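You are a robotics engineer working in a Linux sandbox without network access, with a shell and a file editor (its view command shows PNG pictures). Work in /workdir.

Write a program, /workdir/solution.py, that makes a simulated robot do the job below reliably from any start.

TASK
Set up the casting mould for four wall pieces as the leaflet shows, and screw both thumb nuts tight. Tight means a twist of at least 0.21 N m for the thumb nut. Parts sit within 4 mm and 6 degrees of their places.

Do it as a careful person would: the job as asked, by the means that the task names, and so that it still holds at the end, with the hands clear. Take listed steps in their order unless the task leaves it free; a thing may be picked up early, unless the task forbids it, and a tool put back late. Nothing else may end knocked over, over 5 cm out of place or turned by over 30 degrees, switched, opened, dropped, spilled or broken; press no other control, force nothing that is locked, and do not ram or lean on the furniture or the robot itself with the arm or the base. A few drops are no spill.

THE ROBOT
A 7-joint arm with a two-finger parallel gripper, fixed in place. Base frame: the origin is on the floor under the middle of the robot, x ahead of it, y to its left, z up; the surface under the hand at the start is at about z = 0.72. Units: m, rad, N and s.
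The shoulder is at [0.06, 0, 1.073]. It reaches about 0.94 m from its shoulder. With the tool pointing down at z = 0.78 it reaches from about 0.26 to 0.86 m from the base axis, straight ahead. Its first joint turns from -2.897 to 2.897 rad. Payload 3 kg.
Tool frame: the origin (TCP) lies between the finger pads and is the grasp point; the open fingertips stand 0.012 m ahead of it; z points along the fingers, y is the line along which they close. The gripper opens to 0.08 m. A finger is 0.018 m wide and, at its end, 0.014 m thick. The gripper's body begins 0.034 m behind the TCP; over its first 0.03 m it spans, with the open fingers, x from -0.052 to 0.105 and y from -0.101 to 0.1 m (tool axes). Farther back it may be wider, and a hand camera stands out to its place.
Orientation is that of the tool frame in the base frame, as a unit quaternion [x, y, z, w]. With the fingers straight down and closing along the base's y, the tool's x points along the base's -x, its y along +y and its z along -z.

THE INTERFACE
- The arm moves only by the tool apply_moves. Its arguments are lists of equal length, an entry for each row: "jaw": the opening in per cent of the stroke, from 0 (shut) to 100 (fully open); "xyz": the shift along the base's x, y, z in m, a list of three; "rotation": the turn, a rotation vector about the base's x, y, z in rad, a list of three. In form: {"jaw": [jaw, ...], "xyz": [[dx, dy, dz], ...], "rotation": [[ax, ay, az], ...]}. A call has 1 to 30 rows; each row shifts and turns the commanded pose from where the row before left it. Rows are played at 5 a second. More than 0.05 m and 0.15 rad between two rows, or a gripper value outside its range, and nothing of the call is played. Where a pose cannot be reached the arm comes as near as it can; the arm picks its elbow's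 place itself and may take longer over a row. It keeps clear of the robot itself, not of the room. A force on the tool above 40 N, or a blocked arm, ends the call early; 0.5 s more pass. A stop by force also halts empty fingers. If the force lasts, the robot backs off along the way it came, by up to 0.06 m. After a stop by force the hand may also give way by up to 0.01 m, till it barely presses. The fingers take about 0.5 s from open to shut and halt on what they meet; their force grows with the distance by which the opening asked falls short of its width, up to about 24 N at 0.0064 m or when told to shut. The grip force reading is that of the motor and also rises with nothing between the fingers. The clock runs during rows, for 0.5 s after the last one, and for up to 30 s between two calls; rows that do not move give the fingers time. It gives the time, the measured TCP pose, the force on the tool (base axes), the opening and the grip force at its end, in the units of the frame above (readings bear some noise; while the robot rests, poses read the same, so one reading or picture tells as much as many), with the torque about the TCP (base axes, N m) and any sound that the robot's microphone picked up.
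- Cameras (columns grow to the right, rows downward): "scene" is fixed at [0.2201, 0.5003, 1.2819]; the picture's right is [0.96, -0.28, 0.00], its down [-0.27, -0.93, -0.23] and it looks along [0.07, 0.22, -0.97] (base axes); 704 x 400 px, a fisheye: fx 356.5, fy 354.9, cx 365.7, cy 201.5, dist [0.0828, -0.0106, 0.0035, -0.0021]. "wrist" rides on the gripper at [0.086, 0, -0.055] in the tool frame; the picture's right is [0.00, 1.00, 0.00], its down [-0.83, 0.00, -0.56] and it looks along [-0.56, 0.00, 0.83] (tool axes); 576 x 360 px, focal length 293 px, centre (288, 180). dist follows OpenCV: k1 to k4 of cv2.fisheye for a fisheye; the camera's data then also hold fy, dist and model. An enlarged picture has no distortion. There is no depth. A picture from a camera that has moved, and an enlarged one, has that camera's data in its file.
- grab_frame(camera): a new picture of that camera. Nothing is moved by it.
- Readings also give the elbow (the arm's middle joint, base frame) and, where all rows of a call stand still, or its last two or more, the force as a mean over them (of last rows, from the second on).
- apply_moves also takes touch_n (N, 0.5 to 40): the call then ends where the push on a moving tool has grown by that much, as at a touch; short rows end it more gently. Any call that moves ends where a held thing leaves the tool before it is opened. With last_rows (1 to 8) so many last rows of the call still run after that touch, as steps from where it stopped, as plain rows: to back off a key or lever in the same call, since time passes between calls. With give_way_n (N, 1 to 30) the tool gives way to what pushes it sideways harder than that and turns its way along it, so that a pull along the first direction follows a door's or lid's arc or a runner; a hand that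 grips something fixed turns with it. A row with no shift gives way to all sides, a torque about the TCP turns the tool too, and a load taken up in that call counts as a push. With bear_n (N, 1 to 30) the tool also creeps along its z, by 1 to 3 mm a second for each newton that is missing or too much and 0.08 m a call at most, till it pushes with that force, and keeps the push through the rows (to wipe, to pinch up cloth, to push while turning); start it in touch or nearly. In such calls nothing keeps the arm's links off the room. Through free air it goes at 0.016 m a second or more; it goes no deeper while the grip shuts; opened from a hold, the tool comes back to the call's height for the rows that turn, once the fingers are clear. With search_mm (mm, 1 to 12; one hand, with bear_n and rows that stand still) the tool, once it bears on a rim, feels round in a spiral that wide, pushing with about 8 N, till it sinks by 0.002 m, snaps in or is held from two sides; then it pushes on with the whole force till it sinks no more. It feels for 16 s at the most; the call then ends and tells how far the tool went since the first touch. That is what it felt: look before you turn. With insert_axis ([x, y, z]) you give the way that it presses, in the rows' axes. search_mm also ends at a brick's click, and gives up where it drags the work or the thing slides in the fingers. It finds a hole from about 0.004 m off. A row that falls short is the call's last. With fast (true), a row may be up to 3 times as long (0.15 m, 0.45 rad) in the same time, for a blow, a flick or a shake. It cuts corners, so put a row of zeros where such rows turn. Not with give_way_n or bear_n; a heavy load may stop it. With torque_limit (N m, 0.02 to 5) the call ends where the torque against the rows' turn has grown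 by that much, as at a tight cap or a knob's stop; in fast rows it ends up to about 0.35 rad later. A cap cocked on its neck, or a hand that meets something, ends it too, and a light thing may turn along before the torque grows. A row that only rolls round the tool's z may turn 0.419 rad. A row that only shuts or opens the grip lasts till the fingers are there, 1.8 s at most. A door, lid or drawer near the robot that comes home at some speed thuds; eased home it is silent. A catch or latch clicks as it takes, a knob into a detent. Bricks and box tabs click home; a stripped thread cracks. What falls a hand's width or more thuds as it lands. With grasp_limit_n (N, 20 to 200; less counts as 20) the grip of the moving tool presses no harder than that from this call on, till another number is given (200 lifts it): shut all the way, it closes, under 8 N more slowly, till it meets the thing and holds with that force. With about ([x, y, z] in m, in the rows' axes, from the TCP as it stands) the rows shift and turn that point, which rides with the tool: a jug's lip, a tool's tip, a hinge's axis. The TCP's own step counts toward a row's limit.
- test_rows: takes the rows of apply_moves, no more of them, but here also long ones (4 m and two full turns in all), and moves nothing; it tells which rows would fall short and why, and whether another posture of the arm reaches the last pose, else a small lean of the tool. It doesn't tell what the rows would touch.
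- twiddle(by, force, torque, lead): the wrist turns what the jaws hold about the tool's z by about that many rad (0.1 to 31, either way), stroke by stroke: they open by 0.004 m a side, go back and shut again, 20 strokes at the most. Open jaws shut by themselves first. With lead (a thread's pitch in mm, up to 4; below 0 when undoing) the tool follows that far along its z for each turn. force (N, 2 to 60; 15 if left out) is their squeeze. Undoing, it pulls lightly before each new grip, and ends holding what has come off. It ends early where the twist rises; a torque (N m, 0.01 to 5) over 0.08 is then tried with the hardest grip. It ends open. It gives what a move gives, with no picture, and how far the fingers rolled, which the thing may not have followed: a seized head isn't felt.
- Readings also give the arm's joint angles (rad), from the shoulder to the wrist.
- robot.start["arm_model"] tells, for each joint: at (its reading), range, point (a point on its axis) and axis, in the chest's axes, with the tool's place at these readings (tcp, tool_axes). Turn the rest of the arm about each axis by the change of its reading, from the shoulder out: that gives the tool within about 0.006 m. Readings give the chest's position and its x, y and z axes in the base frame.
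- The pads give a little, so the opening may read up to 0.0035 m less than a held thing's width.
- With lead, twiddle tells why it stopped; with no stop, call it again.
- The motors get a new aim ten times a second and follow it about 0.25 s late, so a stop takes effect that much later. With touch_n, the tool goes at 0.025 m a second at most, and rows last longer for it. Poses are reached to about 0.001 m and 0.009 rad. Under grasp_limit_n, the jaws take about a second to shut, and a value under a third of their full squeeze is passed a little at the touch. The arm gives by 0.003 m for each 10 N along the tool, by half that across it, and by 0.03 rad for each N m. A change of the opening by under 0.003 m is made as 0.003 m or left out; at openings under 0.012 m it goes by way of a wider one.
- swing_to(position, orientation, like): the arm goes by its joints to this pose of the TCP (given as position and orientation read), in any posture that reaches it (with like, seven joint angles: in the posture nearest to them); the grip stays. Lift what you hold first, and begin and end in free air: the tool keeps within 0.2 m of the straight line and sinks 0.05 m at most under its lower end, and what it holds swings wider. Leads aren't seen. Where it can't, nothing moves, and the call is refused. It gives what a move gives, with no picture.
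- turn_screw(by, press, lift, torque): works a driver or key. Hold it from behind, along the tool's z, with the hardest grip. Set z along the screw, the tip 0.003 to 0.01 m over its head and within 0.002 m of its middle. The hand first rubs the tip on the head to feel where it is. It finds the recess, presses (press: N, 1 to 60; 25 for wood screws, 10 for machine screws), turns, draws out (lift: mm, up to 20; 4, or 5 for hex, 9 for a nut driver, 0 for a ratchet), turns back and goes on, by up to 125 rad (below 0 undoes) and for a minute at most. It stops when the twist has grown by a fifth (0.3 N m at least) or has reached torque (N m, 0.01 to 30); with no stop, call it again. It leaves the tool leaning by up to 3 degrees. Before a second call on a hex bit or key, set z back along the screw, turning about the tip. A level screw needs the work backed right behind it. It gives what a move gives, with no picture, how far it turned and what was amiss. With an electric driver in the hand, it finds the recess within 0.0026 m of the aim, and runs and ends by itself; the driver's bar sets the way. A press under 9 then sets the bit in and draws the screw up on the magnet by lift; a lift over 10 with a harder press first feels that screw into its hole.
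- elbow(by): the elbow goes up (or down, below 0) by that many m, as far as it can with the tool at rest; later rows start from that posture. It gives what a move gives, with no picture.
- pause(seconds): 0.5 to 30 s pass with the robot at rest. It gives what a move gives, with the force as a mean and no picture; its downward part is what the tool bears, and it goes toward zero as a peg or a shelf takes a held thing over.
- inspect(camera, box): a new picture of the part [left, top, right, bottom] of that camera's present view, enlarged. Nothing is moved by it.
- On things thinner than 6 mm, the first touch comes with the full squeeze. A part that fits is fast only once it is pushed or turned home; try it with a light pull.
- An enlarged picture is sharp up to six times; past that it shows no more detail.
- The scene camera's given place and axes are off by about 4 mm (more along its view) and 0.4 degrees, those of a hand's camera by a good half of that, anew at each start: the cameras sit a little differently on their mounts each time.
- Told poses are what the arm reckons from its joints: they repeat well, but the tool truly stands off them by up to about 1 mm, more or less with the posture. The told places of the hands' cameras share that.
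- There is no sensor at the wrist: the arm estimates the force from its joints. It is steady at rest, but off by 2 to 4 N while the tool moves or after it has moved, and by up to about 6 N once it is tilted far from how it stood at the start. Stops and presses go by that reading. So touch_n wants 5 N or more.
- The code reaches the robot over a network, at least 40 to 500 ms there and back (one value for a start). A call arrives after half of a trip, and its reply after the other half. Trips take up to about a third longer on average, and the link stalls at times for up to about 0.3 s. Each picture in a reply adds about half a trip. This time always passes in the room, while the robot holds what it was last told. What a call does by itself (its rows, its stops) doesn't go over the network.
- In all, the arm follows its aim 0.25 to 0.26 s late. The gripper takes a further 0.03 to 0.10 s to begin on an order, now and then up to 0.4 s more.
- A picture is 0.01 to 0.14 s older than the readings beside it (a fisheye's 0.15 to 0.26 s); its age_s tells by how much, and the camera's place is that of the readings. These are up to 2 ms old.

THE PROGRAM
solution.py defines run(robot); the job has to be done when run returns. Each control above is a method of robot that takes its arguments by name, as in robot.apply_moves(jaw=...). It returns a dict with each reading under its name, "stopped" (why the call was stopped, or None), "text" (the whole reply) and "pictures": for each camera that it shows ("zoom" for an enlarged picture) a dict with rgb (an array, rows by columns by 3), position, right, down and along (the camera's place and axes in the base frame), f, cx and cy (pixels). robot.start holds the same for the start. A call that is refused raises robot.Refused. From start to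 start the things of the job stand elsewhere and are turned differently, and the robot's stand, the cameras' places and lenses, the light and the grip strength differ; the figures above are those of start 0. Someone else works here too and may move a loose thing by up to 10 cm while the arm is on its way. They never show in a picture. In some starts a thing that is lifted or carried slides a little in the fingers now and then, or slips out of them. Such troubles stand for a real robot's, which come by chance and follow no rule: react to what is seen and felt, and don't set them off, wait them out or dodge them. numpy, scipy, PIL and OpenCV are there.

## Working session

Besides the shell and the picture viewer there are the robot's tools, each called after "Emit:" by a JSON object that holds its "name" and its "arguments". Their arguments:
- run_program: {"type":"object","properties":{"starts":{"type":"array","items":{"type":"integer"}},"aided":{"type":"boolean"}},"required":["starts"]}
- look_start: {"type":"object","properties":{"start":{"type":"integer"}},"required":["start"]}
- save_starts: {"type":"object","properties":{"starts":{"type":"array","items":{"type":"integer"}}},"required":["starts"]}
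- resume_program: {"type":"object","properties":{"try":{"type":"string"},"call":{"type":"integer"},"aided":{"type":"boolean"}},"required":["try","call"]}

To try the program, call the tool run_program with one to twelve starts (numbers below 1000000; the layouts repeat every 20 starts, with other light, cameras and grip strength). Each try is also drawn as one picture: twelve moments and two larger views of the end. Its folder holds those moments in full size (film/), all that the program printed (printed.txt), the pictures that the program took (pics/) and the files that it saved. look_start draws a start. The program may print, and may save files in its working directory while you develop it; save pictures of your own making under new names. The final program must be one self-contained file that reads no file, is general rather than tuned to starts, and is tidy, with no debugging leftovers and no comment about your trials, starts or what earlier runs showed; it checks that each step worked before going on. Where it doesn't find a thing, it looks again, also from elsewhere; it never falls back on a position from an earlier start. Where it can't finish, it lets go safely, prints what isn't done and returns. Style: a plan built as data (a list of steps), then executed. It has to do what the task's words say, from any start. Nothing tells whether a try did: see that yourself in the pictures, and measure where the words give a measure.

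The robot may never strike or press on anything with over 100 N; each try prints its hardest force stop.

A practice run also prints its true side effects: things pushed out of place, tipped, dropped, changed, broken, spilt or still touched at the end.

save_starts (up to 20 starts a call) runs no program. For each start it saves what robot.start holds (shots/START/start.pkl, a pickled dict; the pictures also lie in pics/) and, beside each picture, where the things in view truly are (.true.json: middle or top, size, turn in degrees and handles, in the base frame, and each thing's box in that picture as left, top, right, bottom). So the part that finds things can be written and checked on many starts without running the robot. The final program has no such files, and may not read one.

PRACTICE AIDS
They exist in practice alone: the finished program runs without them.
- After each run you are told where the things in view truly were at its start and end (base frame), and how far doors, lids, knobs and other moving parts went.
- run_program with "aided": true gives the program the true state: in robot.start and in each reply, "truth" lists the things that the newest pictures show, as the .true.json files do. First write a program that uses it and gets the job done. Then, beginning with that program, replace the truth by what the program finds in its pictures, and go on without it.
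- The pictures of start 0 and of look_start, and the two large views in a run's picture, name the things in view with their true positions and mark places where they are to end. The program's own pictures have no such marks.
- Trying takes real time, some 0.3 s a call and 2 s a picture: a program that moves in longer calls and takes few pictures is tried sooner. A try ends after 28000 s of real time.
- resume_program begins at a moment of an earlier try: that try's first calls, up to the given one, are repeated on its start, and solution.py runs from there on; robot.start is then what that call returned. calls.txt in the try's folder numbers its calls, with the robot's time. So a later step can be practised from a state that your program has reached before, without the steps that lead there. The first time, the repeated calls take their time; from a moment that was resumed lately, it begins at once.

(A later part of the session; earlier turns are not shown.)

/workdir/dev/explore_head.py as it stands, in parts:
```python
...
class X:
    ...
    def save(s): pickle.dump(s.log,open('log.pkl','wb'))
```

Emit:
{"name": "run_program", "arguments": {"starts": [164,165,166,167,168,169,170,171,172,173,174,175]}}

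```text
start 164: the program ran to its end; ended at 926 s after 360 calls; force stops 0; side effects: none; picture: runs/031_start164/film.png
truly, at the start (base frame, m): mould side middle [0.313, 0.757, 0.756], turned -40.0 degrees; mould side middle [0.344, 0.794, 0.756], turned 140.0 degrees; mould plate middle [0.105, 0.698, 0.75], turned -29.0 degrees; mould plate middle [0.143, 0.676, 0.75], turned -29.0 degrees; mould plate middle [0.181, 0.655, 0.75], turned -29.0 degrees; mould plate middle [0.22, 0.633, 0.75], turned -29.0 degrees; mould plate middle [0.258, 0.612, 0.75], turned -29.0 degrees; wire cage middle [0.601, 0.319, 0.758], turned -66.0 degrees; wire cage middle [0.621, 0.275, 0.758], turned -66.0 degrees; wire cage middle [0.641, 0.231, 0.758], turned -66.0 degrees; wire cage middle [0.66, 0.187, 0.758], turned -66.0 degrees; clamp bar middle [0.355, 0.466, 0.726], turned -42.0 degrees; thumb nut middle [0.481, 0.341, 0.728], turned -100.0 degrees; thumb nut middle [0.68, 0.447, 0.728], turned -86.0 degrees; cage holder middle [0.631, 0.253, 0.746], turned -66.0 degrees
truly, at the end (base frame, m): mould side middle [0.503, 0.559, 0.759], turned 135.0 degrees; mould side middle [0.459, 0.516, 0.759], turned -45.0 degrees; mould plate middle [0.532, 0.487, 0.765], turned -45.0 degrees; mould plate middle [0.43, 0.588, 0.765], turned -45.0 degrees; mould plate middle [0.506, 0.512, 0.765], turned -45.0 degrees; mould plate middle [0.456, 0.563, 0.765], turned -45.0 degrees; mould plate middle [0.481, 0.538, 0.765], turned -45.0 degrees; wire cage middle [0.52, 0.5, 0.774], turned -45.0 degrees; wire cage middle [0.494, 0.525, 0.774], turned -45.0 degrees; wire cage middle [0.469, 0.551, 0.774], turned -45.0 degrees; wire cage middle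 [0.443, 0.576, 0.774], turned -45.0 degrees; clamp bar middle [0.482, 0.537, 0.81], turned 135.0 degrees; thumb nut middle [0.407, 0.611, 0.824], turned -122.0 degrees; thumb nut middle [0.554, 0.464, 0.824], turned -17.0 degrees; leaflet middle [0.684, 0.722, 0.853], turned -45.0 degrees; side holder middle [0.328, 0.775, 0.727], turned -41.0 degrees
The mould is set up and both thumb nuts are tight.

start 165: the program ran to its end; ended at 948 s after 419 calls; force stops 0; side effects: none; picture: runs/031_start165/film.png
truly, at the start (base frame, m): mould side middle [0.191, 0.764, 0.756], turned -19.0 degrees; mould side middle [0.207, 0.809, 0.756], turned 161.0 degrees; mould plate middle [0.048, 0.706, 0.75], turned -44.0 degrees; mould plate middle [0.079, 0.676, 0.75], turned -44.0 degrees; mould plate middle [0.111, 0.645, 0.75], turned -44.0 degrees; mould plate middle [0.143, 0.614, 0.75], turned -44.0 degrees; mould plate middle [0.174, 0.584, 0.75], turned -44.0 degrees; wire cage middle [0.618, 0.466, 0.758], turned -74.0 degrees; wire cage middle [0.631, 0.42, 0.758], turned -74.0 degrees; wire cage middle [0.645, 0.374, 0.758], turned -74.0 degrees; wire cage middle [0.658, 0.328, 0.758], turned -74.0 degrees; clamp bar middle [0.526, 0.273, 0.726], turned 134.0 degrees; thumb nut middle [0.362, 0.274, 0.728], turned 153.0 degrees; thumb nut middle [0.257, 0.459, 0.728], turned -95.0 degrees; plate holder middle [0.111, 0.645, 0.727], turned -44.0 degrees
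truly, at the end (base frame, m): mould side middle [0.432, 0.56, 0.759], turned 135.0 degrees; mould side middle [0.388, 0.516, 0.759], turned -45.0 degrees; mould plate middle [0.462, 0.487, 0.765], turned 135.0 degrees; mould plate middle [0.359, 0.589, 0.765], turned -45.0 degrees; mould plate middle [0.436, 0.512, 0.765], turned -46.0 degrees; mould plate middle [0.384, 0.563, 0.765], turned -45.0 degrees; mould plate middle [0.41, 0.538, 0.765], turned -45.0 degrees; wire cage middle [0.449, 0.5, 0.774], turned -45.0 degrees; wire cage middle [0.423, 0.525, 0.774], turned -45.0 degrees; wire cage middle [0.397, 0.551, 0.774], turned -45.0 degrees; wire cage middle [0.372, 0.576, 0.774], turned -45.0 degrees; clamp bar middle [0.411, 0.537, 0.81], turned -45.0 degrees; thumb nut middle [0.484, 0.464, 0.824], turned -153.0 degrees; thumb nut middle [0.337, 0.611, 0.824], turned -123.0 degrees; leaflet middle [0.562, 0.786, 0.853], turned -42.0 degrees; cage holder middle [0.638, 0.397, 0.746], turned -74.0 degrees
set plate 1 into its grooves: the plate has slipped out
screw the left thumb nut tight: the nut is not where it was
The mould is set up and both thumb nuts are tight.

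start 166: the program ran to its end; ended at 984 s after 381 calls; force stops 0; side effects: none; picture: runs/031_start166/film.png
truly, at the start (base frame, m): mould side middle [0.56, 0.263, 0.756], turned -108.0 degrees; mould side middle [0.606, 0.249, 0.756], turned 72.0 degrees; mould plate middle [0.391, 0.31, 0.75], turned -73.0 degrees; mould plate middle [0.404, 0.268, 0.75], turned -73.0 degrees; mould plate middle [0.416, 0.226, 0.75], turned -73.0 degrees; mould plate middle [0.429, 0.184, 0.75], turned -73.0 degrees; mould plate middle [0.442, 0.142, 0.75], turned -73.0 degrees; wire cage middle [0.588, -0.239, 0.758], turned -93.0 degrees; wire cage middle [0.586, -0.287, 0.758], turned -93.0 degrees; wire cage middle [0.583, -0.335, 0.758], turned -93.0 degrees; wire cage middle [0.58, -0.383, 0.758], turned -93.0 degrees; clamp bar middle [0.398, -0.115, 0.726], turned -89.0 degrees; thumb nut middle [0.441, -0.357, 0.728], turned 45.0 degrees; thumb nut middle [0.412, -0.416, 0.728], turned 5.0 degrees; plate holder middle [0.416, 0.226, 0.727], turned -73.0 degrees; side holder middle [0.583, 0.256, 0.727], turned -108.0 degrees
truly, at the end (base frame, m): mould side middle [0.539, -0.06, 0.759], turned -90.0 degrees; mould side middle [0.601, -0.06, 0.759], turned 90.0 degrees; mould plate middle [0.57, -0.132, 0.765], turned -90.0 degrees; mould plate middle [0.57, 0.012, 0.765], turned 90.0 degrees; mould plate middle [0.57, -0.096, 0.765], turned -90.0 degrees; mould plate middle [0.57, -0.024, 0.765], turned -90.0 degrees; mould plate middle [0.57, -0.06, 0.765], turned -90.0 degrees; wire cage middle [0.57, -0.114, 0.774], turned -90.0 degrees; wire cage middle [0.57, -0.078, 0.774], turned -90.0 degrees; wire cage middle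 [0.57, -0.041, 0.774], turned -90.0 degrees; wire cage middle [0.57, -0.006, 0.774], turned -90.0 degrees; clamp bar middle [0.57, -0.059, 0.81], turned -90.0 degrees; thumb nut middle [0.57, 0.044, 0.824], turned 99.0 degrees; thumb nut middle [0.57, -0.164, 0.824], turned 40.0 degrees; leaflet middle [0.8, -0.11, 0.853], turned -75.0 degrees; cage holder middle [0.584, -0.311, 0.746], turned -93.0 degrees
set the far side into its slot: the side has slipped out
The mould is set up and both thumb nuts are tight.

start 167: the program ran to its end; ended at 969 s after 416 calls; force stops 0; side effects: none; picture: runs/031_start167/film.png
truly, at the start (base frame, m): mould side middle [0.515, 0.346, 0.756], turned -90.0 degrees; mould side middle [0.563, 0.346, 0.756], turned 90.0 degrees; mould plate middle [0.367, 0.356, 0.75], turned -83.0 degrees; mould plate middle [0.372, 0.313, 0.75], turned -83.0 degrees; mould plate middle [0.377, 0.269, 0.75], turned -83.0 degrees; mould plate middle [0.382, 0.225, 0.75], turned -83.0 degrees; mould plate middle [0.387, 0.181, 0.75], turned -83.0 degrees; wire cage middle [0.437, -0.136, 0.758], turned -107.0 degrees; wire cage middle [0.423, -0.182, 0.758], turned -107.0 degrees; wire cage middle [0.409, -0.228, 0.758], turned -107.0 degrees; wire cage middle [0.395, -0.274, 0.758], turned -107.0 degrees; clamp bar middle [0.623, -0.044, 0.726], turned -96.0 degrees; thumb nut middle [0.56, -0.127, 0.728], turned -9.0 degrees; thumb nut middle [0.382, -0.023, 0.728], turned -148.0 degrees; cage holder middle [0.416, -0.205, 0.746], turned -107.0 degrees; blue wall segment middle [0.443, -0.481, 0.766], turned -86.0 degrees
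truly, at the end (base frame, m): mould side middle [0.489, 0.04, 0.759], turned -90.0 degrees; mould side middle [0.551, 0.04, 0.759], turned 90.0 degrees; mould plate middle [0.52, -0.031, 0.765], turned -90.0 degrees; mould plate middle [0.52, 0.112, 0.765], turned -90.0 degrees; mould plate middle [0.52, 0.005, 0.765], turned -90.0 degrees; mould plate middle [0.521, 0.077, 0.765], turned -90.0 degrees; mould plate middle [0.521, 0.04, 0.765], turned -90.0 degrees; wire cage middle [0.521, -0.013, 0.774], turned -90.0 degrees; wire cage middle [0.52, 0.023, 0.774], turned -90.0 degrees; wire cage middle [0.52, 0.059, 0.774], turned -90.0 degrees; wire cage middle [0.52, 0.095, 0.774], turned -90.0 degrees; clamp bar middle [0.52, 0.041, 0.81], turned 90.0 degrees; thumb nut middle [0.52, -0.064, 0.824], turned -140.0 degrees; thumb nut middle [0.52, 0.144, 0.824], turned -74.0 degrees; leaflet middle [0.779, 0.043, 0.853], turned -91.0 degrees; cage holder middle [0.416, -0.205, 0.746], turned -107.0 degrees
truly, parts that move: window handle turns from 0 (shut) to 90 (open) degrees: 0 at the start, 0 to 0 on the way, 0 at the end
set the far side into its slot: the side doesn't go in
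set the far side into its slot: the side doesn't go in
The mould is set up and both thumb nuts are tight.

start 168: the program ran to its end; ended at 1235 s after 491 calls; force stops 0; side effects: none; picture: runs/031_start168/film.png
truly, at the start (base frame, m): mould side middle [0.668, -0.159, 0.756], turned -146.0 degrees; mould side middle [0.694, -0.199, 0.756], turned 34.0 degrees; mould plate middle [0.639, -0.004, 0.75], turned -164.0 degrees; mould plate middle [0.597, -0.016, 0.75], turned -164.0 degrees; mould plate middle [0.555, -0.028, 0.75], turned -164.0 degrees; mould plate middle [0.512, -0.04, 0.75], turned -164.0 degrees; mould plate middle [0.47, -0.053, 0.75], turned -164.0 degrees; wire cage middle [0.38, -0.547, 0.758], turned -145.0 degrees; wire cage middle [0.341, -0.575, 0.758], turned -145.0 degrees; wire cage middle [0.301, -0.602, 0.758], turned -145.0 degrees; wire cage middle [0.262, -0.63, 0.758], turned -145.0 degrees; clamp bar middle [0.146, -0.475, 0.726], turned 45.0 degrees; thumb nut middle [0.416, -0.23, 0.728], turned -96.0 degrees; thumb nut middle [0.175, -0.698, 0.728], turned 85.0 degrees
truly, at the end (base frame, m): mould side middle [0.445, -0.318, 0.759], turned -135.0 degrees; mould side middle [0.489, -0.361, 0.759], turned 45.0 degrees; mould plate middle [0.518, -0.289, 0.765], turned 45.0 degrees; mould plate middle [0.467, -0.34, 0.765], turned 45.0 degrees; mould plate middle [0.492, -0.314, 0.765], turned 45.0 degrees; mould plate middle [0.441, -0.365, 0.765], turned 45.0 degrees; mould plate middle [0.416, -0.391, 0.765], turned 45.0 degrees; wire cage middle [0.429, -0.378, 0.774], turned -135.0 degrees; wire cage middle [0.454, -0.353, 0.774], turned -135.0 degrees; wire cage middle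 [0.479, -0.326, 0.774], turned -135.0 degrees; wire cage middle [0.506, -0.302, 0.774], turned -135.0 degrees; clamp bar middle [0.467, -0.341, 0.81], turned 45.0 degrees; thumb nut middle [0.54, -0.266, 0.824], turned -32.0 degrees; thumb nut middle [0.393, -0.413, 0.824], turned -164.0 degrees; leaflet middle [0.674, -0.484, 0.853], turned -132.0 degrees; side holder middle [0.682, -0.181, 0.727], turned -147.0 degrees
set the far side into its slot: the side has slipped out
hang cage 2 in its notches: the cage has slipped out
hang cage 2 in its notches: the cage has to be looked at again
hang cage 2 in its notches: the cage doesn't sit
The mould is set up and both thumb nuts are tight.

start 169: the program ran to its end; ended at 971 s after 412 calls; force stops 0; side effects: none; picture: runs/031_start169/film.png
truly, at the start (base frame, m): mould side middle [0.339, 0.608, 0.756], turned -50.0 degrees; mould side middle [0.376, 0.639, 0.756], turned 130.0 degrees; mould plate middle [0.15, 0.665, 0.75], turned -43.0 degrees; mould plate middle [0.182, 0.636, 0.75], turned -43.0 degrees; mould plate middle [0.214, 0.606, 0.75], turned -43.0 degrees; mould plate middle [0.246, 0.576, 0.75], turned -43.0 degrees; mould plate middle [0.279, 0.546, 0.75], turned -43.0 degrees; wire cage middle [0.706, 0.358, 0.758], turned -73.0 degrees; wire cage middle [0.72, 0.312, 0.758], turned -73.0 degrees; wire cage middle [0.734, 0.266, 0.758], turned -73.0 degrees; wire cage middle [0.747, 0.22, 0.758], turned -73.0 degrees; clamp bar middle [0.327, 0.305, 0.726], turned 131.0 degrees; thumb nut middle [0.712, 0.001, 0.728], turned 3.0 degrees; thumb nut middle [0.675, 0.145, 0.728], turned -50.0 degrees; side holder middle [0.358, 0.623, 0.727], turned -50.0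 degrees; plate holder middle [0.214, 0.606, 0.727], turned -43.0 degrees
truly, at the end (base frame, m): mould side middle [0.459, 0.374, 0.759], turned -45.0 degrees; mould side middle [0.503, 0.418, 0.759], turned 135.0 degrees; mould plate middle [0.531, 0.345, 0.765], turned -45.0 degrees; mould plate middle [0.429, 0.447, 0.765], turned -45.0 degrees; mould plate middle [0.506, 0.371, 0.765], turned -45.0 degrees; mould plate middle [0.456, 0.422, 0.765], turned -45.0 degrees; mould plate middle [0.481, 0.397, 0.765], turned -45.0 degrees; wire cage middle [0.519, 0.358, 0.774], turned -45.0 degrees; wire cage middle [0.494, 0.384, 0.774], turned -45.0 degrees; wire cage middle [0.468, 0.409, 0.774], turned -45.0 degrees; wire cage middle [0.443, 0.435, 0.774], turned -45.0 degrees; clamp bar middle [0.481, 0.396, 0.81], turned 135.0 degrees; thumb nut middle [0.554, 0.322, 0.824], turned 102.0 degrees; thumb nut middle [0.407, 0.47, 0.824], turned -34.0 degrees; leaflet middle [0.594, 0.668, 0.853], turned -42.0 degrees; side holder middle [0.358, 0.623, 0.727], turned -50.0 degrees
hang cage 1 in its notches: the cage has slipped out
The mould is set up and both thumb nuts are tight.

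start 170: the program ran to its end; ended at 963 s after 381 calls; force stops 0; side effects: none; picture: runs/031_start170/film.png
truly, at the start (base frame, m): mould side middle [0.327, 0.709, 0.756], turned -26.0 degrees; mould side middle [0.348, 0.752, 0.756], turned 154.0 degrees; mould plate middle [0.245, 0.611, 0.75], turned -55.0 degrees; mould plate middle [0.27, 0.575, 0.75], turned -55.0 degrees; mould plate middle [0.296, 0.539, 0.75], turned -55.0 degrees; mould plate middle [0.321, 0.503, 0.75], turned -55.0 degrees; mould plate middle [0.347, 0.467, 0.75], turned -55.0 degrees; wire cage middle [0.692, 0.333, 0.758], turned -45.0 degrees; wire cage middle [0.726, 0.299, 0.758], turned -45.0 degrees; wire cage middle [0.76, 0.265, 0.758], turned -45.0 degrees; wire cage middle [0.794, 0.231, 0.758], turned -45.0 degrees; clamp bar middle [0.517, 0.292, 0.726], turned 176.0 degrees; thumb nut middle [0.768, 0.136, 0.728], turned 6.0 degrees; thumb nut middle [0.716, 0.438, 0.728], turned -63.0 degrees; plate holder middle [0.296, 0.539, 0.727], turned -55.0 degrees; cage holder middle [0.743, 0.282, 0.746], turned -45.0 degrees
truly, at the end (base frame, m): mould side middle [0.538, 0.524, 0.759], turned 135.0 degrees; mould side middle [0.494, 0.48, 0.759], turned -45.0 degrees; mould plate middle [0.567, 0.452, 0.765], turned -45.0 degrees; mould plate middle [0.466, 0.553, 0.765], turned -45.0 degrees; mould plate middle [0.542, 0.477, 0.765], turned -45.0 degrees; mould plate middle [0.491, 0.528, 0.765], turned -45.0 degrees; mould plate middle [0.517, 0.503, 0.765], turned -45.0 degrees; wire cage middle [0.504, 0.516, 0.774], turned -45.0 degrees; wire cage middle [0.478, 0.541, 0.774], turned -45.0 degrees; wire cage middle [0.529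, 0.49, 0.774], turned -45.0 degrees; wire cage middle [0.555, 0.465, 0.774], turned -45.0 degrees; clamp bar middle [0.516, 0.503, 0.81], turned -45.0 degrees; thumb nut middle [0.59, 0.429, 0.824], turned 129.0 degrees; thumb nut middle [0.443, 0.576, 0.824], turned 36.0 degrees; leaflet middle [0.723, 0.646, 0.853], turned -40.0 degrees; plate holder middle [0.296, 0.539, 0.727], turned -55.0 degrees
The mould is set up and both thumb nuts are tight.

start 171: the program ran to its end; ended at 1274 s after 499 calls; force stops 0; side effects: none; picture: runs/031_start171/film.png
truly, at the start (base frame, m): mould side middle [0.239, 0.714, 0.756], turned -37.0 degrees; mould side middle [0.268, 0.752, 0.756], turned 143.0 degrees; mould plate middle [0.094, 0.676, 0.75], turned -53.0 degrees; mould plate middle [0.121, 0.641, 0.75], turned -53.0 degrees; mould plate middle [0.147, 0.606, 0.75], turned -53.0 degrees; mould plate middle [0.173, 0.57, 0.75], turned -53.0 degrees; mould plate middle [0.2, 0.535, 0.75], turned -53.0 degrees; wire cage middle [0.608, 0.377, 0.758], turned -38.0 degrees; wire cage middle [0.645, 0.348, 0.758], turned -38.0 degrees; wire cage middle [0.683, 0.318, 0.758], turned -38.0 degrees; wire cage middle [0.721, 0.288, 0.758], turned -38.0 degrees; clamp bar middle [0.514, 0.258, 0.726], turned -9.0 degrees; thumb nut middle [0.372, 0.415, 0.728], turned -177.0 degrees; thumb nut middle [0.76, 0.421, 0.728], turned -26.0 degrees; orange wall segment middle [0.694, 0.016, 0.766], turned -49.0 degrees
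truly, at the end (base frame, m): mould side middle [0.468, 0.524, 0.759], turned 135.0 degrees; mould side middle [0.424, 0.48, 0.759], turned -45.0 degrees; mould plate middle [0.497, 0.451, 0.765], turned 135.0 degrees; mould plate middle [0.446, 0.502, 0.765], turned 135.0 degrees; mould plate middle [0.472, 0.477, 0.765], turned 135.0 degrees; mould plate middle [0.395, 0.553, 0.765], turned -45.0 degrees; mould plate middle [0.421, 0.528, 0.765], turned -45.0 degrees; wire cage middle [0.485, 0.465, 0.774], turned -45.0 degrees; wire cage middle [0.459, 0.49, 0.774], turned -45.0 degrees; wire cage middle [0.434, 0.515, 0.774], turned -45.0 degrees; wire cage middle [0.407, 0.54, 0.774], turned -45.0 degrees; clamp bar middle [0.446, 0.502, 0.81], turned 135.0 degrees; thumb nut middle [0.519, 0.429, 0.824], turned -158.0 degrees; thumb nut middle [0.372, 0.576, 0.824], turned -124.0 degrees; leaflet middle [0.647, 0.68, 0.853], turned -47.0 degrees; cage holder middle [0.664, 0.333, 0.746], turned -38.0 degrees
set the near side into its slot: the side has slipped out
screw the right thumb nut tight: the nut has slipped out
screw the right thumb nut tight: the nut has to be looked at again
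screw the right thumb nut tight: the nut has to be looked at again
The mould is set up and both thumb nuts are tight.

start 172: the program ran to its end; ended at 967 s after 405 calls; force stops 0; side effects: none; picture: runs/031_start172/film.png
truly, at the start (base frame, m): mould side middle [0.155, 0.675, 0.756], turned -65.0 degrees; mould side middle [0.198, 0.696, 0.756], turned 115.0 degrees; mould plate middle [0.016, 0.554, 0.75], turned -43.0 degrees; mould plate middle [0.048, 0.524, 0.75], turned -43.0 degrees; mould plate middle [0.08, 0.494, 0.75], turned -43.0 degrees; mould plate middle [0.112, 0.464, 0.75], turned -43.0 degrees; mould plate middle [0.144, 0.434, 0.75], turned -43.0 degrees; wire cage middle [0.532, 0.277, 0.758], turned -51.0 degrees; wire cage middle [0.562, 0.24, 0.758], turned -51.0 degrees; wire cage middle [0.593, 0.202, 0.758], turned -51.0 degrees; wire cage middle [0.623, 0.165, 0.758], turned -51.0 degrees; clamp bar middle [0.327, 0.353, 0.726], turned -40.0 degrees; thumb nut middle [0.372, 0.127, 0.728], turned 101.0 degrees; thumb nut middle [0.388, 0.194, 0.728], turned 149.0 degrees; cage holder middle [0.577, 0.221, 0.746], turned -51.0 degrees
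truly, at the end (base frame, m): mould side middle [0.353, 0.409, 0.759], turned -45.0 degrees; mould side middle [0.397, 0.453, 0.759], turned 135.0 degrees; mould plate middle [0.425, 0.38, 0.765], turned 135.0 degrees; mould plate middle [0.324, 0.482, 0.765], turned 135.0 degrees; mould plate middle [0.401, 0.406, 0.765], turned -45.0 degrees; mould plate middle [0.375, 0.431, 0.765], turned -45.0 degrees; mould plate middle [0.35, 0.457, 0.765], turned -45.0 degrees; wire cage middle [0.414, 0.394, 0.774], turned -45.0 degrees; wire cage middle [0.388, 0.419, 0.774], turned -45.0 degrees; wire cage middle [0.363, 0.444, 0.774], turned -45.0 degrees; wire cage middle [0.338, 0.47, 0.774], turned -45.0 degrees; clamp bar middle [0.376, 0.431, 0.81], turned -45.0 degrees; thumb nut middle [0.448, 0.358, 0.824], turned 129.0 degrees; thumb nut middle [0.301, 0.505, 0.824], turned 169.0 degrees; leaflet middle [0.629, 0.531, 0.853], turned -53.0 degrees; cage holder middle [0.577, 0.221, 0.746], turned -51.0 degrees
set the far side into its slot: the side doesn't go in
The mould is set up and both thumb nuts are tight.

start 173: the program ran to its end; ended at 870 s after 362 calls; force stops 0; side effects: none; picture: runs/031_start173/film.png
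truly, at the start (base frame, m): mould side middle [0.545, 0.254, 0.756], turned -107.0 degrees; mould side middle [0.591, 0.24, 0.756], turned 73.0 degrees; mould plate middle [0.425, 0.323, 0.75], turned -88.0 degrees; mould plate middle [0.427, 0.279, 0.75], turned -88.0 degrees; mould plate middle [0.429, 0.235, 0.75], turned -88.0 degrees; mould plate middle [0.431, 0.191, 0.75], turned -88.0 degrees; mould plate middle [0.433, 0.148, 0.75], turned -88.0 degrees; wire cage middle [0.423, -0.299, 0.758], turned -75.0 degrees; wire cage middle [0.435, -0.345, 0.758], turned -75.0 degrees; wire cage middle [0.448, -0.391, 0.758], turned -75.0 degrees; wire cage middle [0.46, -0.438, 0.758], turned -75.0 degrees; clamp bar middle [0.35, -0.067, 0.726], turned 120.0 degrees; thumb nut middle [0.342, -0.232, 0.728], turned -25.0 degrees; thumb nut middle [0.642, -0.245, 0.728], turned -78.0 degrees; cage holder middle [0.442, -0.368, 0.746], turned -75.0 degrees; blue wall segment middle [0.443, -0.58, 0.766], turned -86.0 degrees
truly, at the end (base frame, m): mould side middle [0.489, -0.06, 0.759], turned -90.0 degrees; mould side middle [0.551, -0.06, 0.759], turned 90.0 degrees; mould plate middle [0.521, -0.132, 0.765], turned -90.0 degrees; mould plate middle [0.52, 0.012, 0.765], turned -90.0 degrees; mould plate middle [0.521, -0.096, 0.765], turned -90.0 degrees; mould plate middle [0.52, -0.024, 0.765], turned -90.0 degrees; mould plate middle [0.521, -0.06, 0.765], turned -90.0 degrees; wire cage middle [0.521, -0.006, 0.774], turned -90.0 degrees; wire cage middle [0.521, -0.042, 0.774], turned -90.0 degrees; wire cage middle [0.52, -0.078, 0.774], turned -90.0 degrees; wire cage middle [0.521, -0.114, 0.774], turned -90.0 degrees; clamp bar middle [0.521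, -0.061, 0.81], turned 90.0 degrees; thumb nut middle [0.52, -0.164, 0.824], turned 31.0 degrees; thumb nut middle [0.52, 0.044, 0.824], turned -55.0 degrees; leaflet middle [0.769, 0.015, 0.853], turned -88.0 degrees; plate holder middle [0.429, 0.235, 0.727], turned -88.0 degrees
The mould is set up and both thumb nuts are tight.

start 174: the program ran to its end; ended at 969 s after 367 calls; force stops 0; side effects: none; picture: runs/031_start174/film.png
truly, at the start (base frame, m): mould side middle [0.542, 0.347, 0.756], turned -105.0 degrees; mould side middle [0.588, 0.335, 0.756], turned 75.0 degrees; mould plate middle [0.394, 0.374, 0.75], turned -116.0 degrees; mould plate middle [0.375, 0.334, 0.75], turned -116.0 degrees; mould plate middle [0.356, 0.294, 0.75], turned -116.0 degrees; mould plate middle [0.337, 0.255, 0.75], turned -116.0 degrees; mould plate middle [0.318, 0.215, 0.75], turned -116.0 degrees; wire cage middle [0.47, -0.138, 0.758], turned -100.0 degrees; wire cage middle [0.462, -0.185, 0.758], turned -100.0 degrees; wire cage middle [0.453, -0.232, 0.758], turned -100.0 degrees; wire cage middle [0.445, -0.28, 0.758], turned -100.0 degrees; clamp bar middle [0.346, 0.053, 0.726], turned 125.0 degrees; thumb nut middle [0.352, -0.108, 0.728], turned -130.0 degrees; thumb nut middle [0.579, -0.344, 0.728], turned -68.0 degrees; cage holder middle [0.458, -0.209, 0.746], turned -100.0 degrees; leaflet middle [0.787, 0.013, 0.853], turned -91.0 degrees
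truly, at the end (base frame, m): mould side middle [0.489, 0.04, 0.759], turned -90.0 degrees; mould side middle [0.551, 0.04, 0.759], turned 90.0 degrees; mould plate middle [0.52, 0.04, 0.765], turned 90.0 degrees; mould plate middle [0.521, 0.076, 0.765], turned 90.0 degrees; mould plate middle [0.521, 0.005, 0.765], turned 90.0 degrees; mould plate middle [0.521, 0.112, 0.765], turned 90.0 degrees; mould plate middle [0.519, -0.031, 0.765], turned 90.0 degrees; wire cage middle [0.521, -0.014, 0.774], turned -90.0 degrees; wire cage middle [0.52, 0.022, 0.774], turned -90.0 degrees; wire cage middle [0.521, 0.059, 0.774], turned -90.0 degrees; wire cage middle [0.52, 0.095, 0.774], turned -90.0 degrees; clamp bar middle [0.521, 0.04, 0.81], turned 90.0 degrees; thumb nut middle [0.52, -0.064, 0.824], turned -116.0 degrees; thumb nut middle [0.52, 0.144, 0.824], turned -8.0 degrees; leaflet middle [0.787, 0.013, 0.853], turned -91.0 degrees; cage holder middle [0.458, -0.209, 0.746], turned -100.0 degrees
truly, parts that move: window handle turns from 0 (shut) to 90 (open) degrees: 0 at the start, 0 to 0 on the way, 0 at the end
The mould is set up and both thumb nuts are tight.

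start 175: the program ran to its end; ended at 890 s after 413 calls; force stops 0; side effects: none; picture: runs/031_start175/film.png
truly, at the start (base frame, m): mould side middle [0.142, 0.734, 0.756], turned -45.0 degrees; mould side middle [0.176, 0.768, 0.756], turned 135.0 degrees; mould plate middle [-0.052, 0.647, 0.75], turned -32.0 degrees; mould plate middle [-0.014, 0.624, 0.75], turned -32.0 degrees; mould plate middle [0.023, 0.601, 0.75], turned -32.0 degrees; mould plate middle [0.06, 0.578, 0.75], turned -32.0 degrees; mould plate middle [0.098, 0.554, 0.75], turned -32.0 degrees; wire cage middle [0.461, 0.315, 0.758], turned -42.0 degrees; wire cage middle [0.496, 0.283, 0.758], turned -42.0 degrees; wire cage middle [0.532, 0.25, 0.758], turned -42.0 degrees; wire cage middle [0.568, 0.218, 0.758], turned -42.0 degrees; clamp bar middle [0.248, 0.287, 0.726], turned 139.0 degrees; thumb nut middle [0.392, 0.171, 0.728], turned 18.0 degrees; thumb nut middle [0.371, 0.32, 0.728], turned -20.0 degrees; cage holder middle [0.514, 0.267, 0.746], turned -42.0 degrees; leaflet middle [0.521, 0.556, 0.853], turned -45.0 degrees
truly, at the end (base frame, m): mould side middle [0.282, 0.48, 0.759], turned -45.0 degrees; mould side middle [0.326, 0.524, 0.759], turned 135.0 degrees; mould plate middle [0.355, 0.451, 0.765], turned -45.0 degrees; mould plate middle [0.254, 0.553, 0.765], turned -45.0 degrees; mould plate middle [0.329, 0.476, 0.765], turned -45.0 degrees; mould plate middle [0.279, 0.528, 0.765], turned -45.0 degrees; mould plate middle [0.304, 0.502, 0.765], turned -45.0 degrees; wire cage middle [0.343, 0.464, 0.774], turned -45.0 degrees; wire cage middle [0.317, 0.489, 0.774], turned -45.0 degrees; wire cage middle [0.292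, 0.515, 0.774], turned -45.0 degrees; wire cage middle [0.267, 0.54, 0.774], turned -45.0 degrees; clamp bar middle [0.304, 0.502, 0.81], turned 135.0 degrees; thumb nut middle [0.378, 0.429, 0.824], turned 28.0 degrees; thumb nut middle [0.231, 0.576, 0.824], turned 65.0 degrees; leaflet middle [0.521, 0.556, 0.853], turned -45.0 degrees; cage holder middle [0.514, 0.267, 0.746], turned -42.0 degrees
set the far side into its slot: the side doesn't go in
The mould is set up and both thumb nuts are tight.
```

View /workdir/runs/031_start168/film.png

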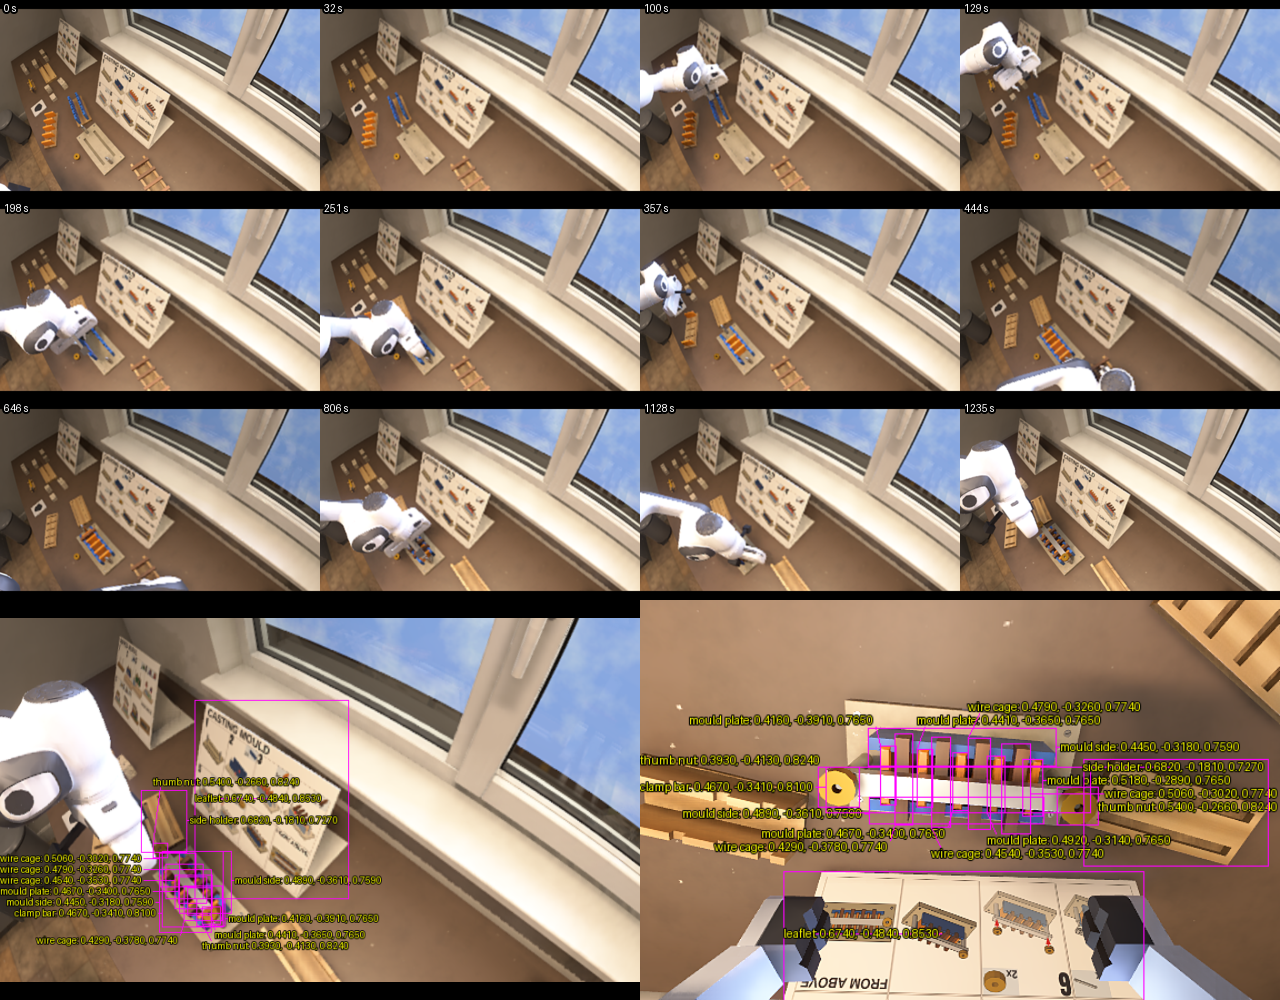

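```bash
cd /workdir; cmp solution.py runs/031_start175/solution.py && echo same; for d in runs/031_*; do echo "$d twiddles $(grep -c twiddle $d/calls.txt) slips $(grep -c 'slipped out' $d/printed.txt) | $(tail -1 $d/printed.txt)"; done; cd dev; python - <<'E'
import glob
from PIL import Image
ims=[]
for d in sorted(glob.glob('../runs/031_*')):
    ims.append(Image.open(sorted(glob.glob(d+'/pics/*_zoom.png'))[-1]).convert('RGB').resize((432,270)))
S=Image.new('RGB',(432*4,270*3))
for k,i in enumerate(ims): S.paste(i,(432*(k%4),270*(k//4)))
S.save('/tmp/ends.png')
E
```

```text
same
runs/031_start164 twiddles 6 slips 0 | The mould is set up and both thumb nuts are tight.
runs/031_start165 twiddles 6 slips 1 | The mould is set up and both thumb nuts are tight.
runs/031_start166 twiddles 7 slips 1 | The mould is set up and both thumb nuts are tight.
runs/031_start167 twiddles 6 slips 0 | The mould is set up and both thumb nuts are tight.
runs/031_start168 twiddles 6 slips 2 | The mould is set up and both thumb nuts are tight.
runs/031_start169 twiddles 6 slips 1 | The mould is set up and both thumb nuts are tight.
runs/031_start170 twiddles 6 slips 0 | The mould is set up and both thumb nuts are tight.
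runs/031_start171 twiddles 6 slips 2 | The mould is set up and both thumb nuts are tight.
runs/031_start172 twiddles 6 slips 0 | The mould is set up and both thumb nuts are tight.
runs/031_start173 twiddles 6 slips 0 | The mould is set up and both thumb nuts are tight.
runs/031_start174 twiddles 6 slips 0 | The mould is set up and both thumb nuts are tight.
runs/031_start175 twiddles 6 slips 0 | The mould is set up and both thumb nuts are tight.
```

View /tmp/ends.png

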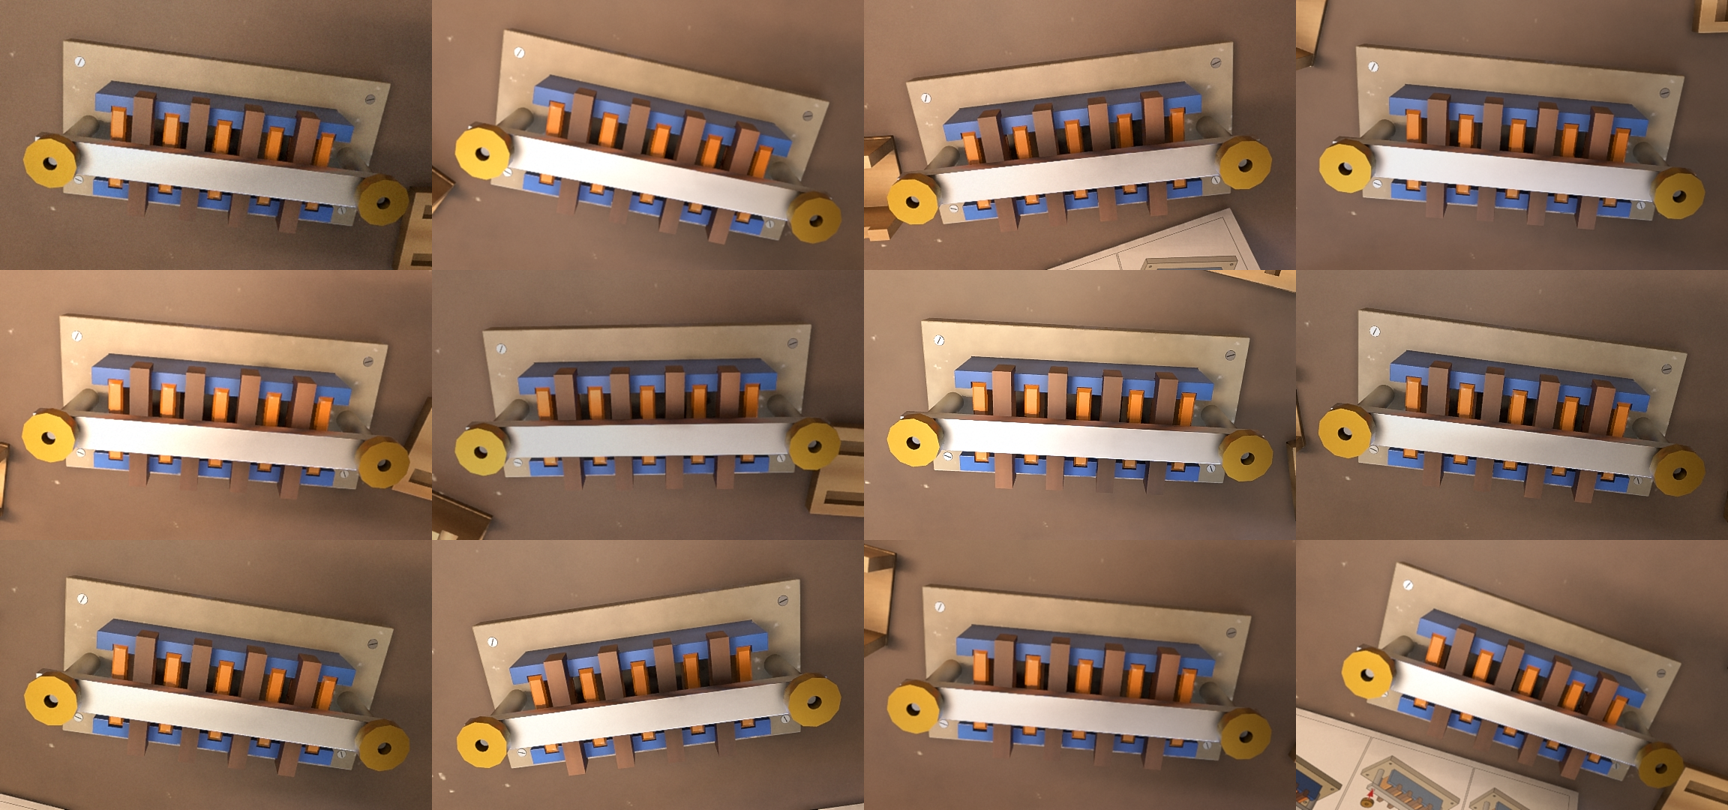

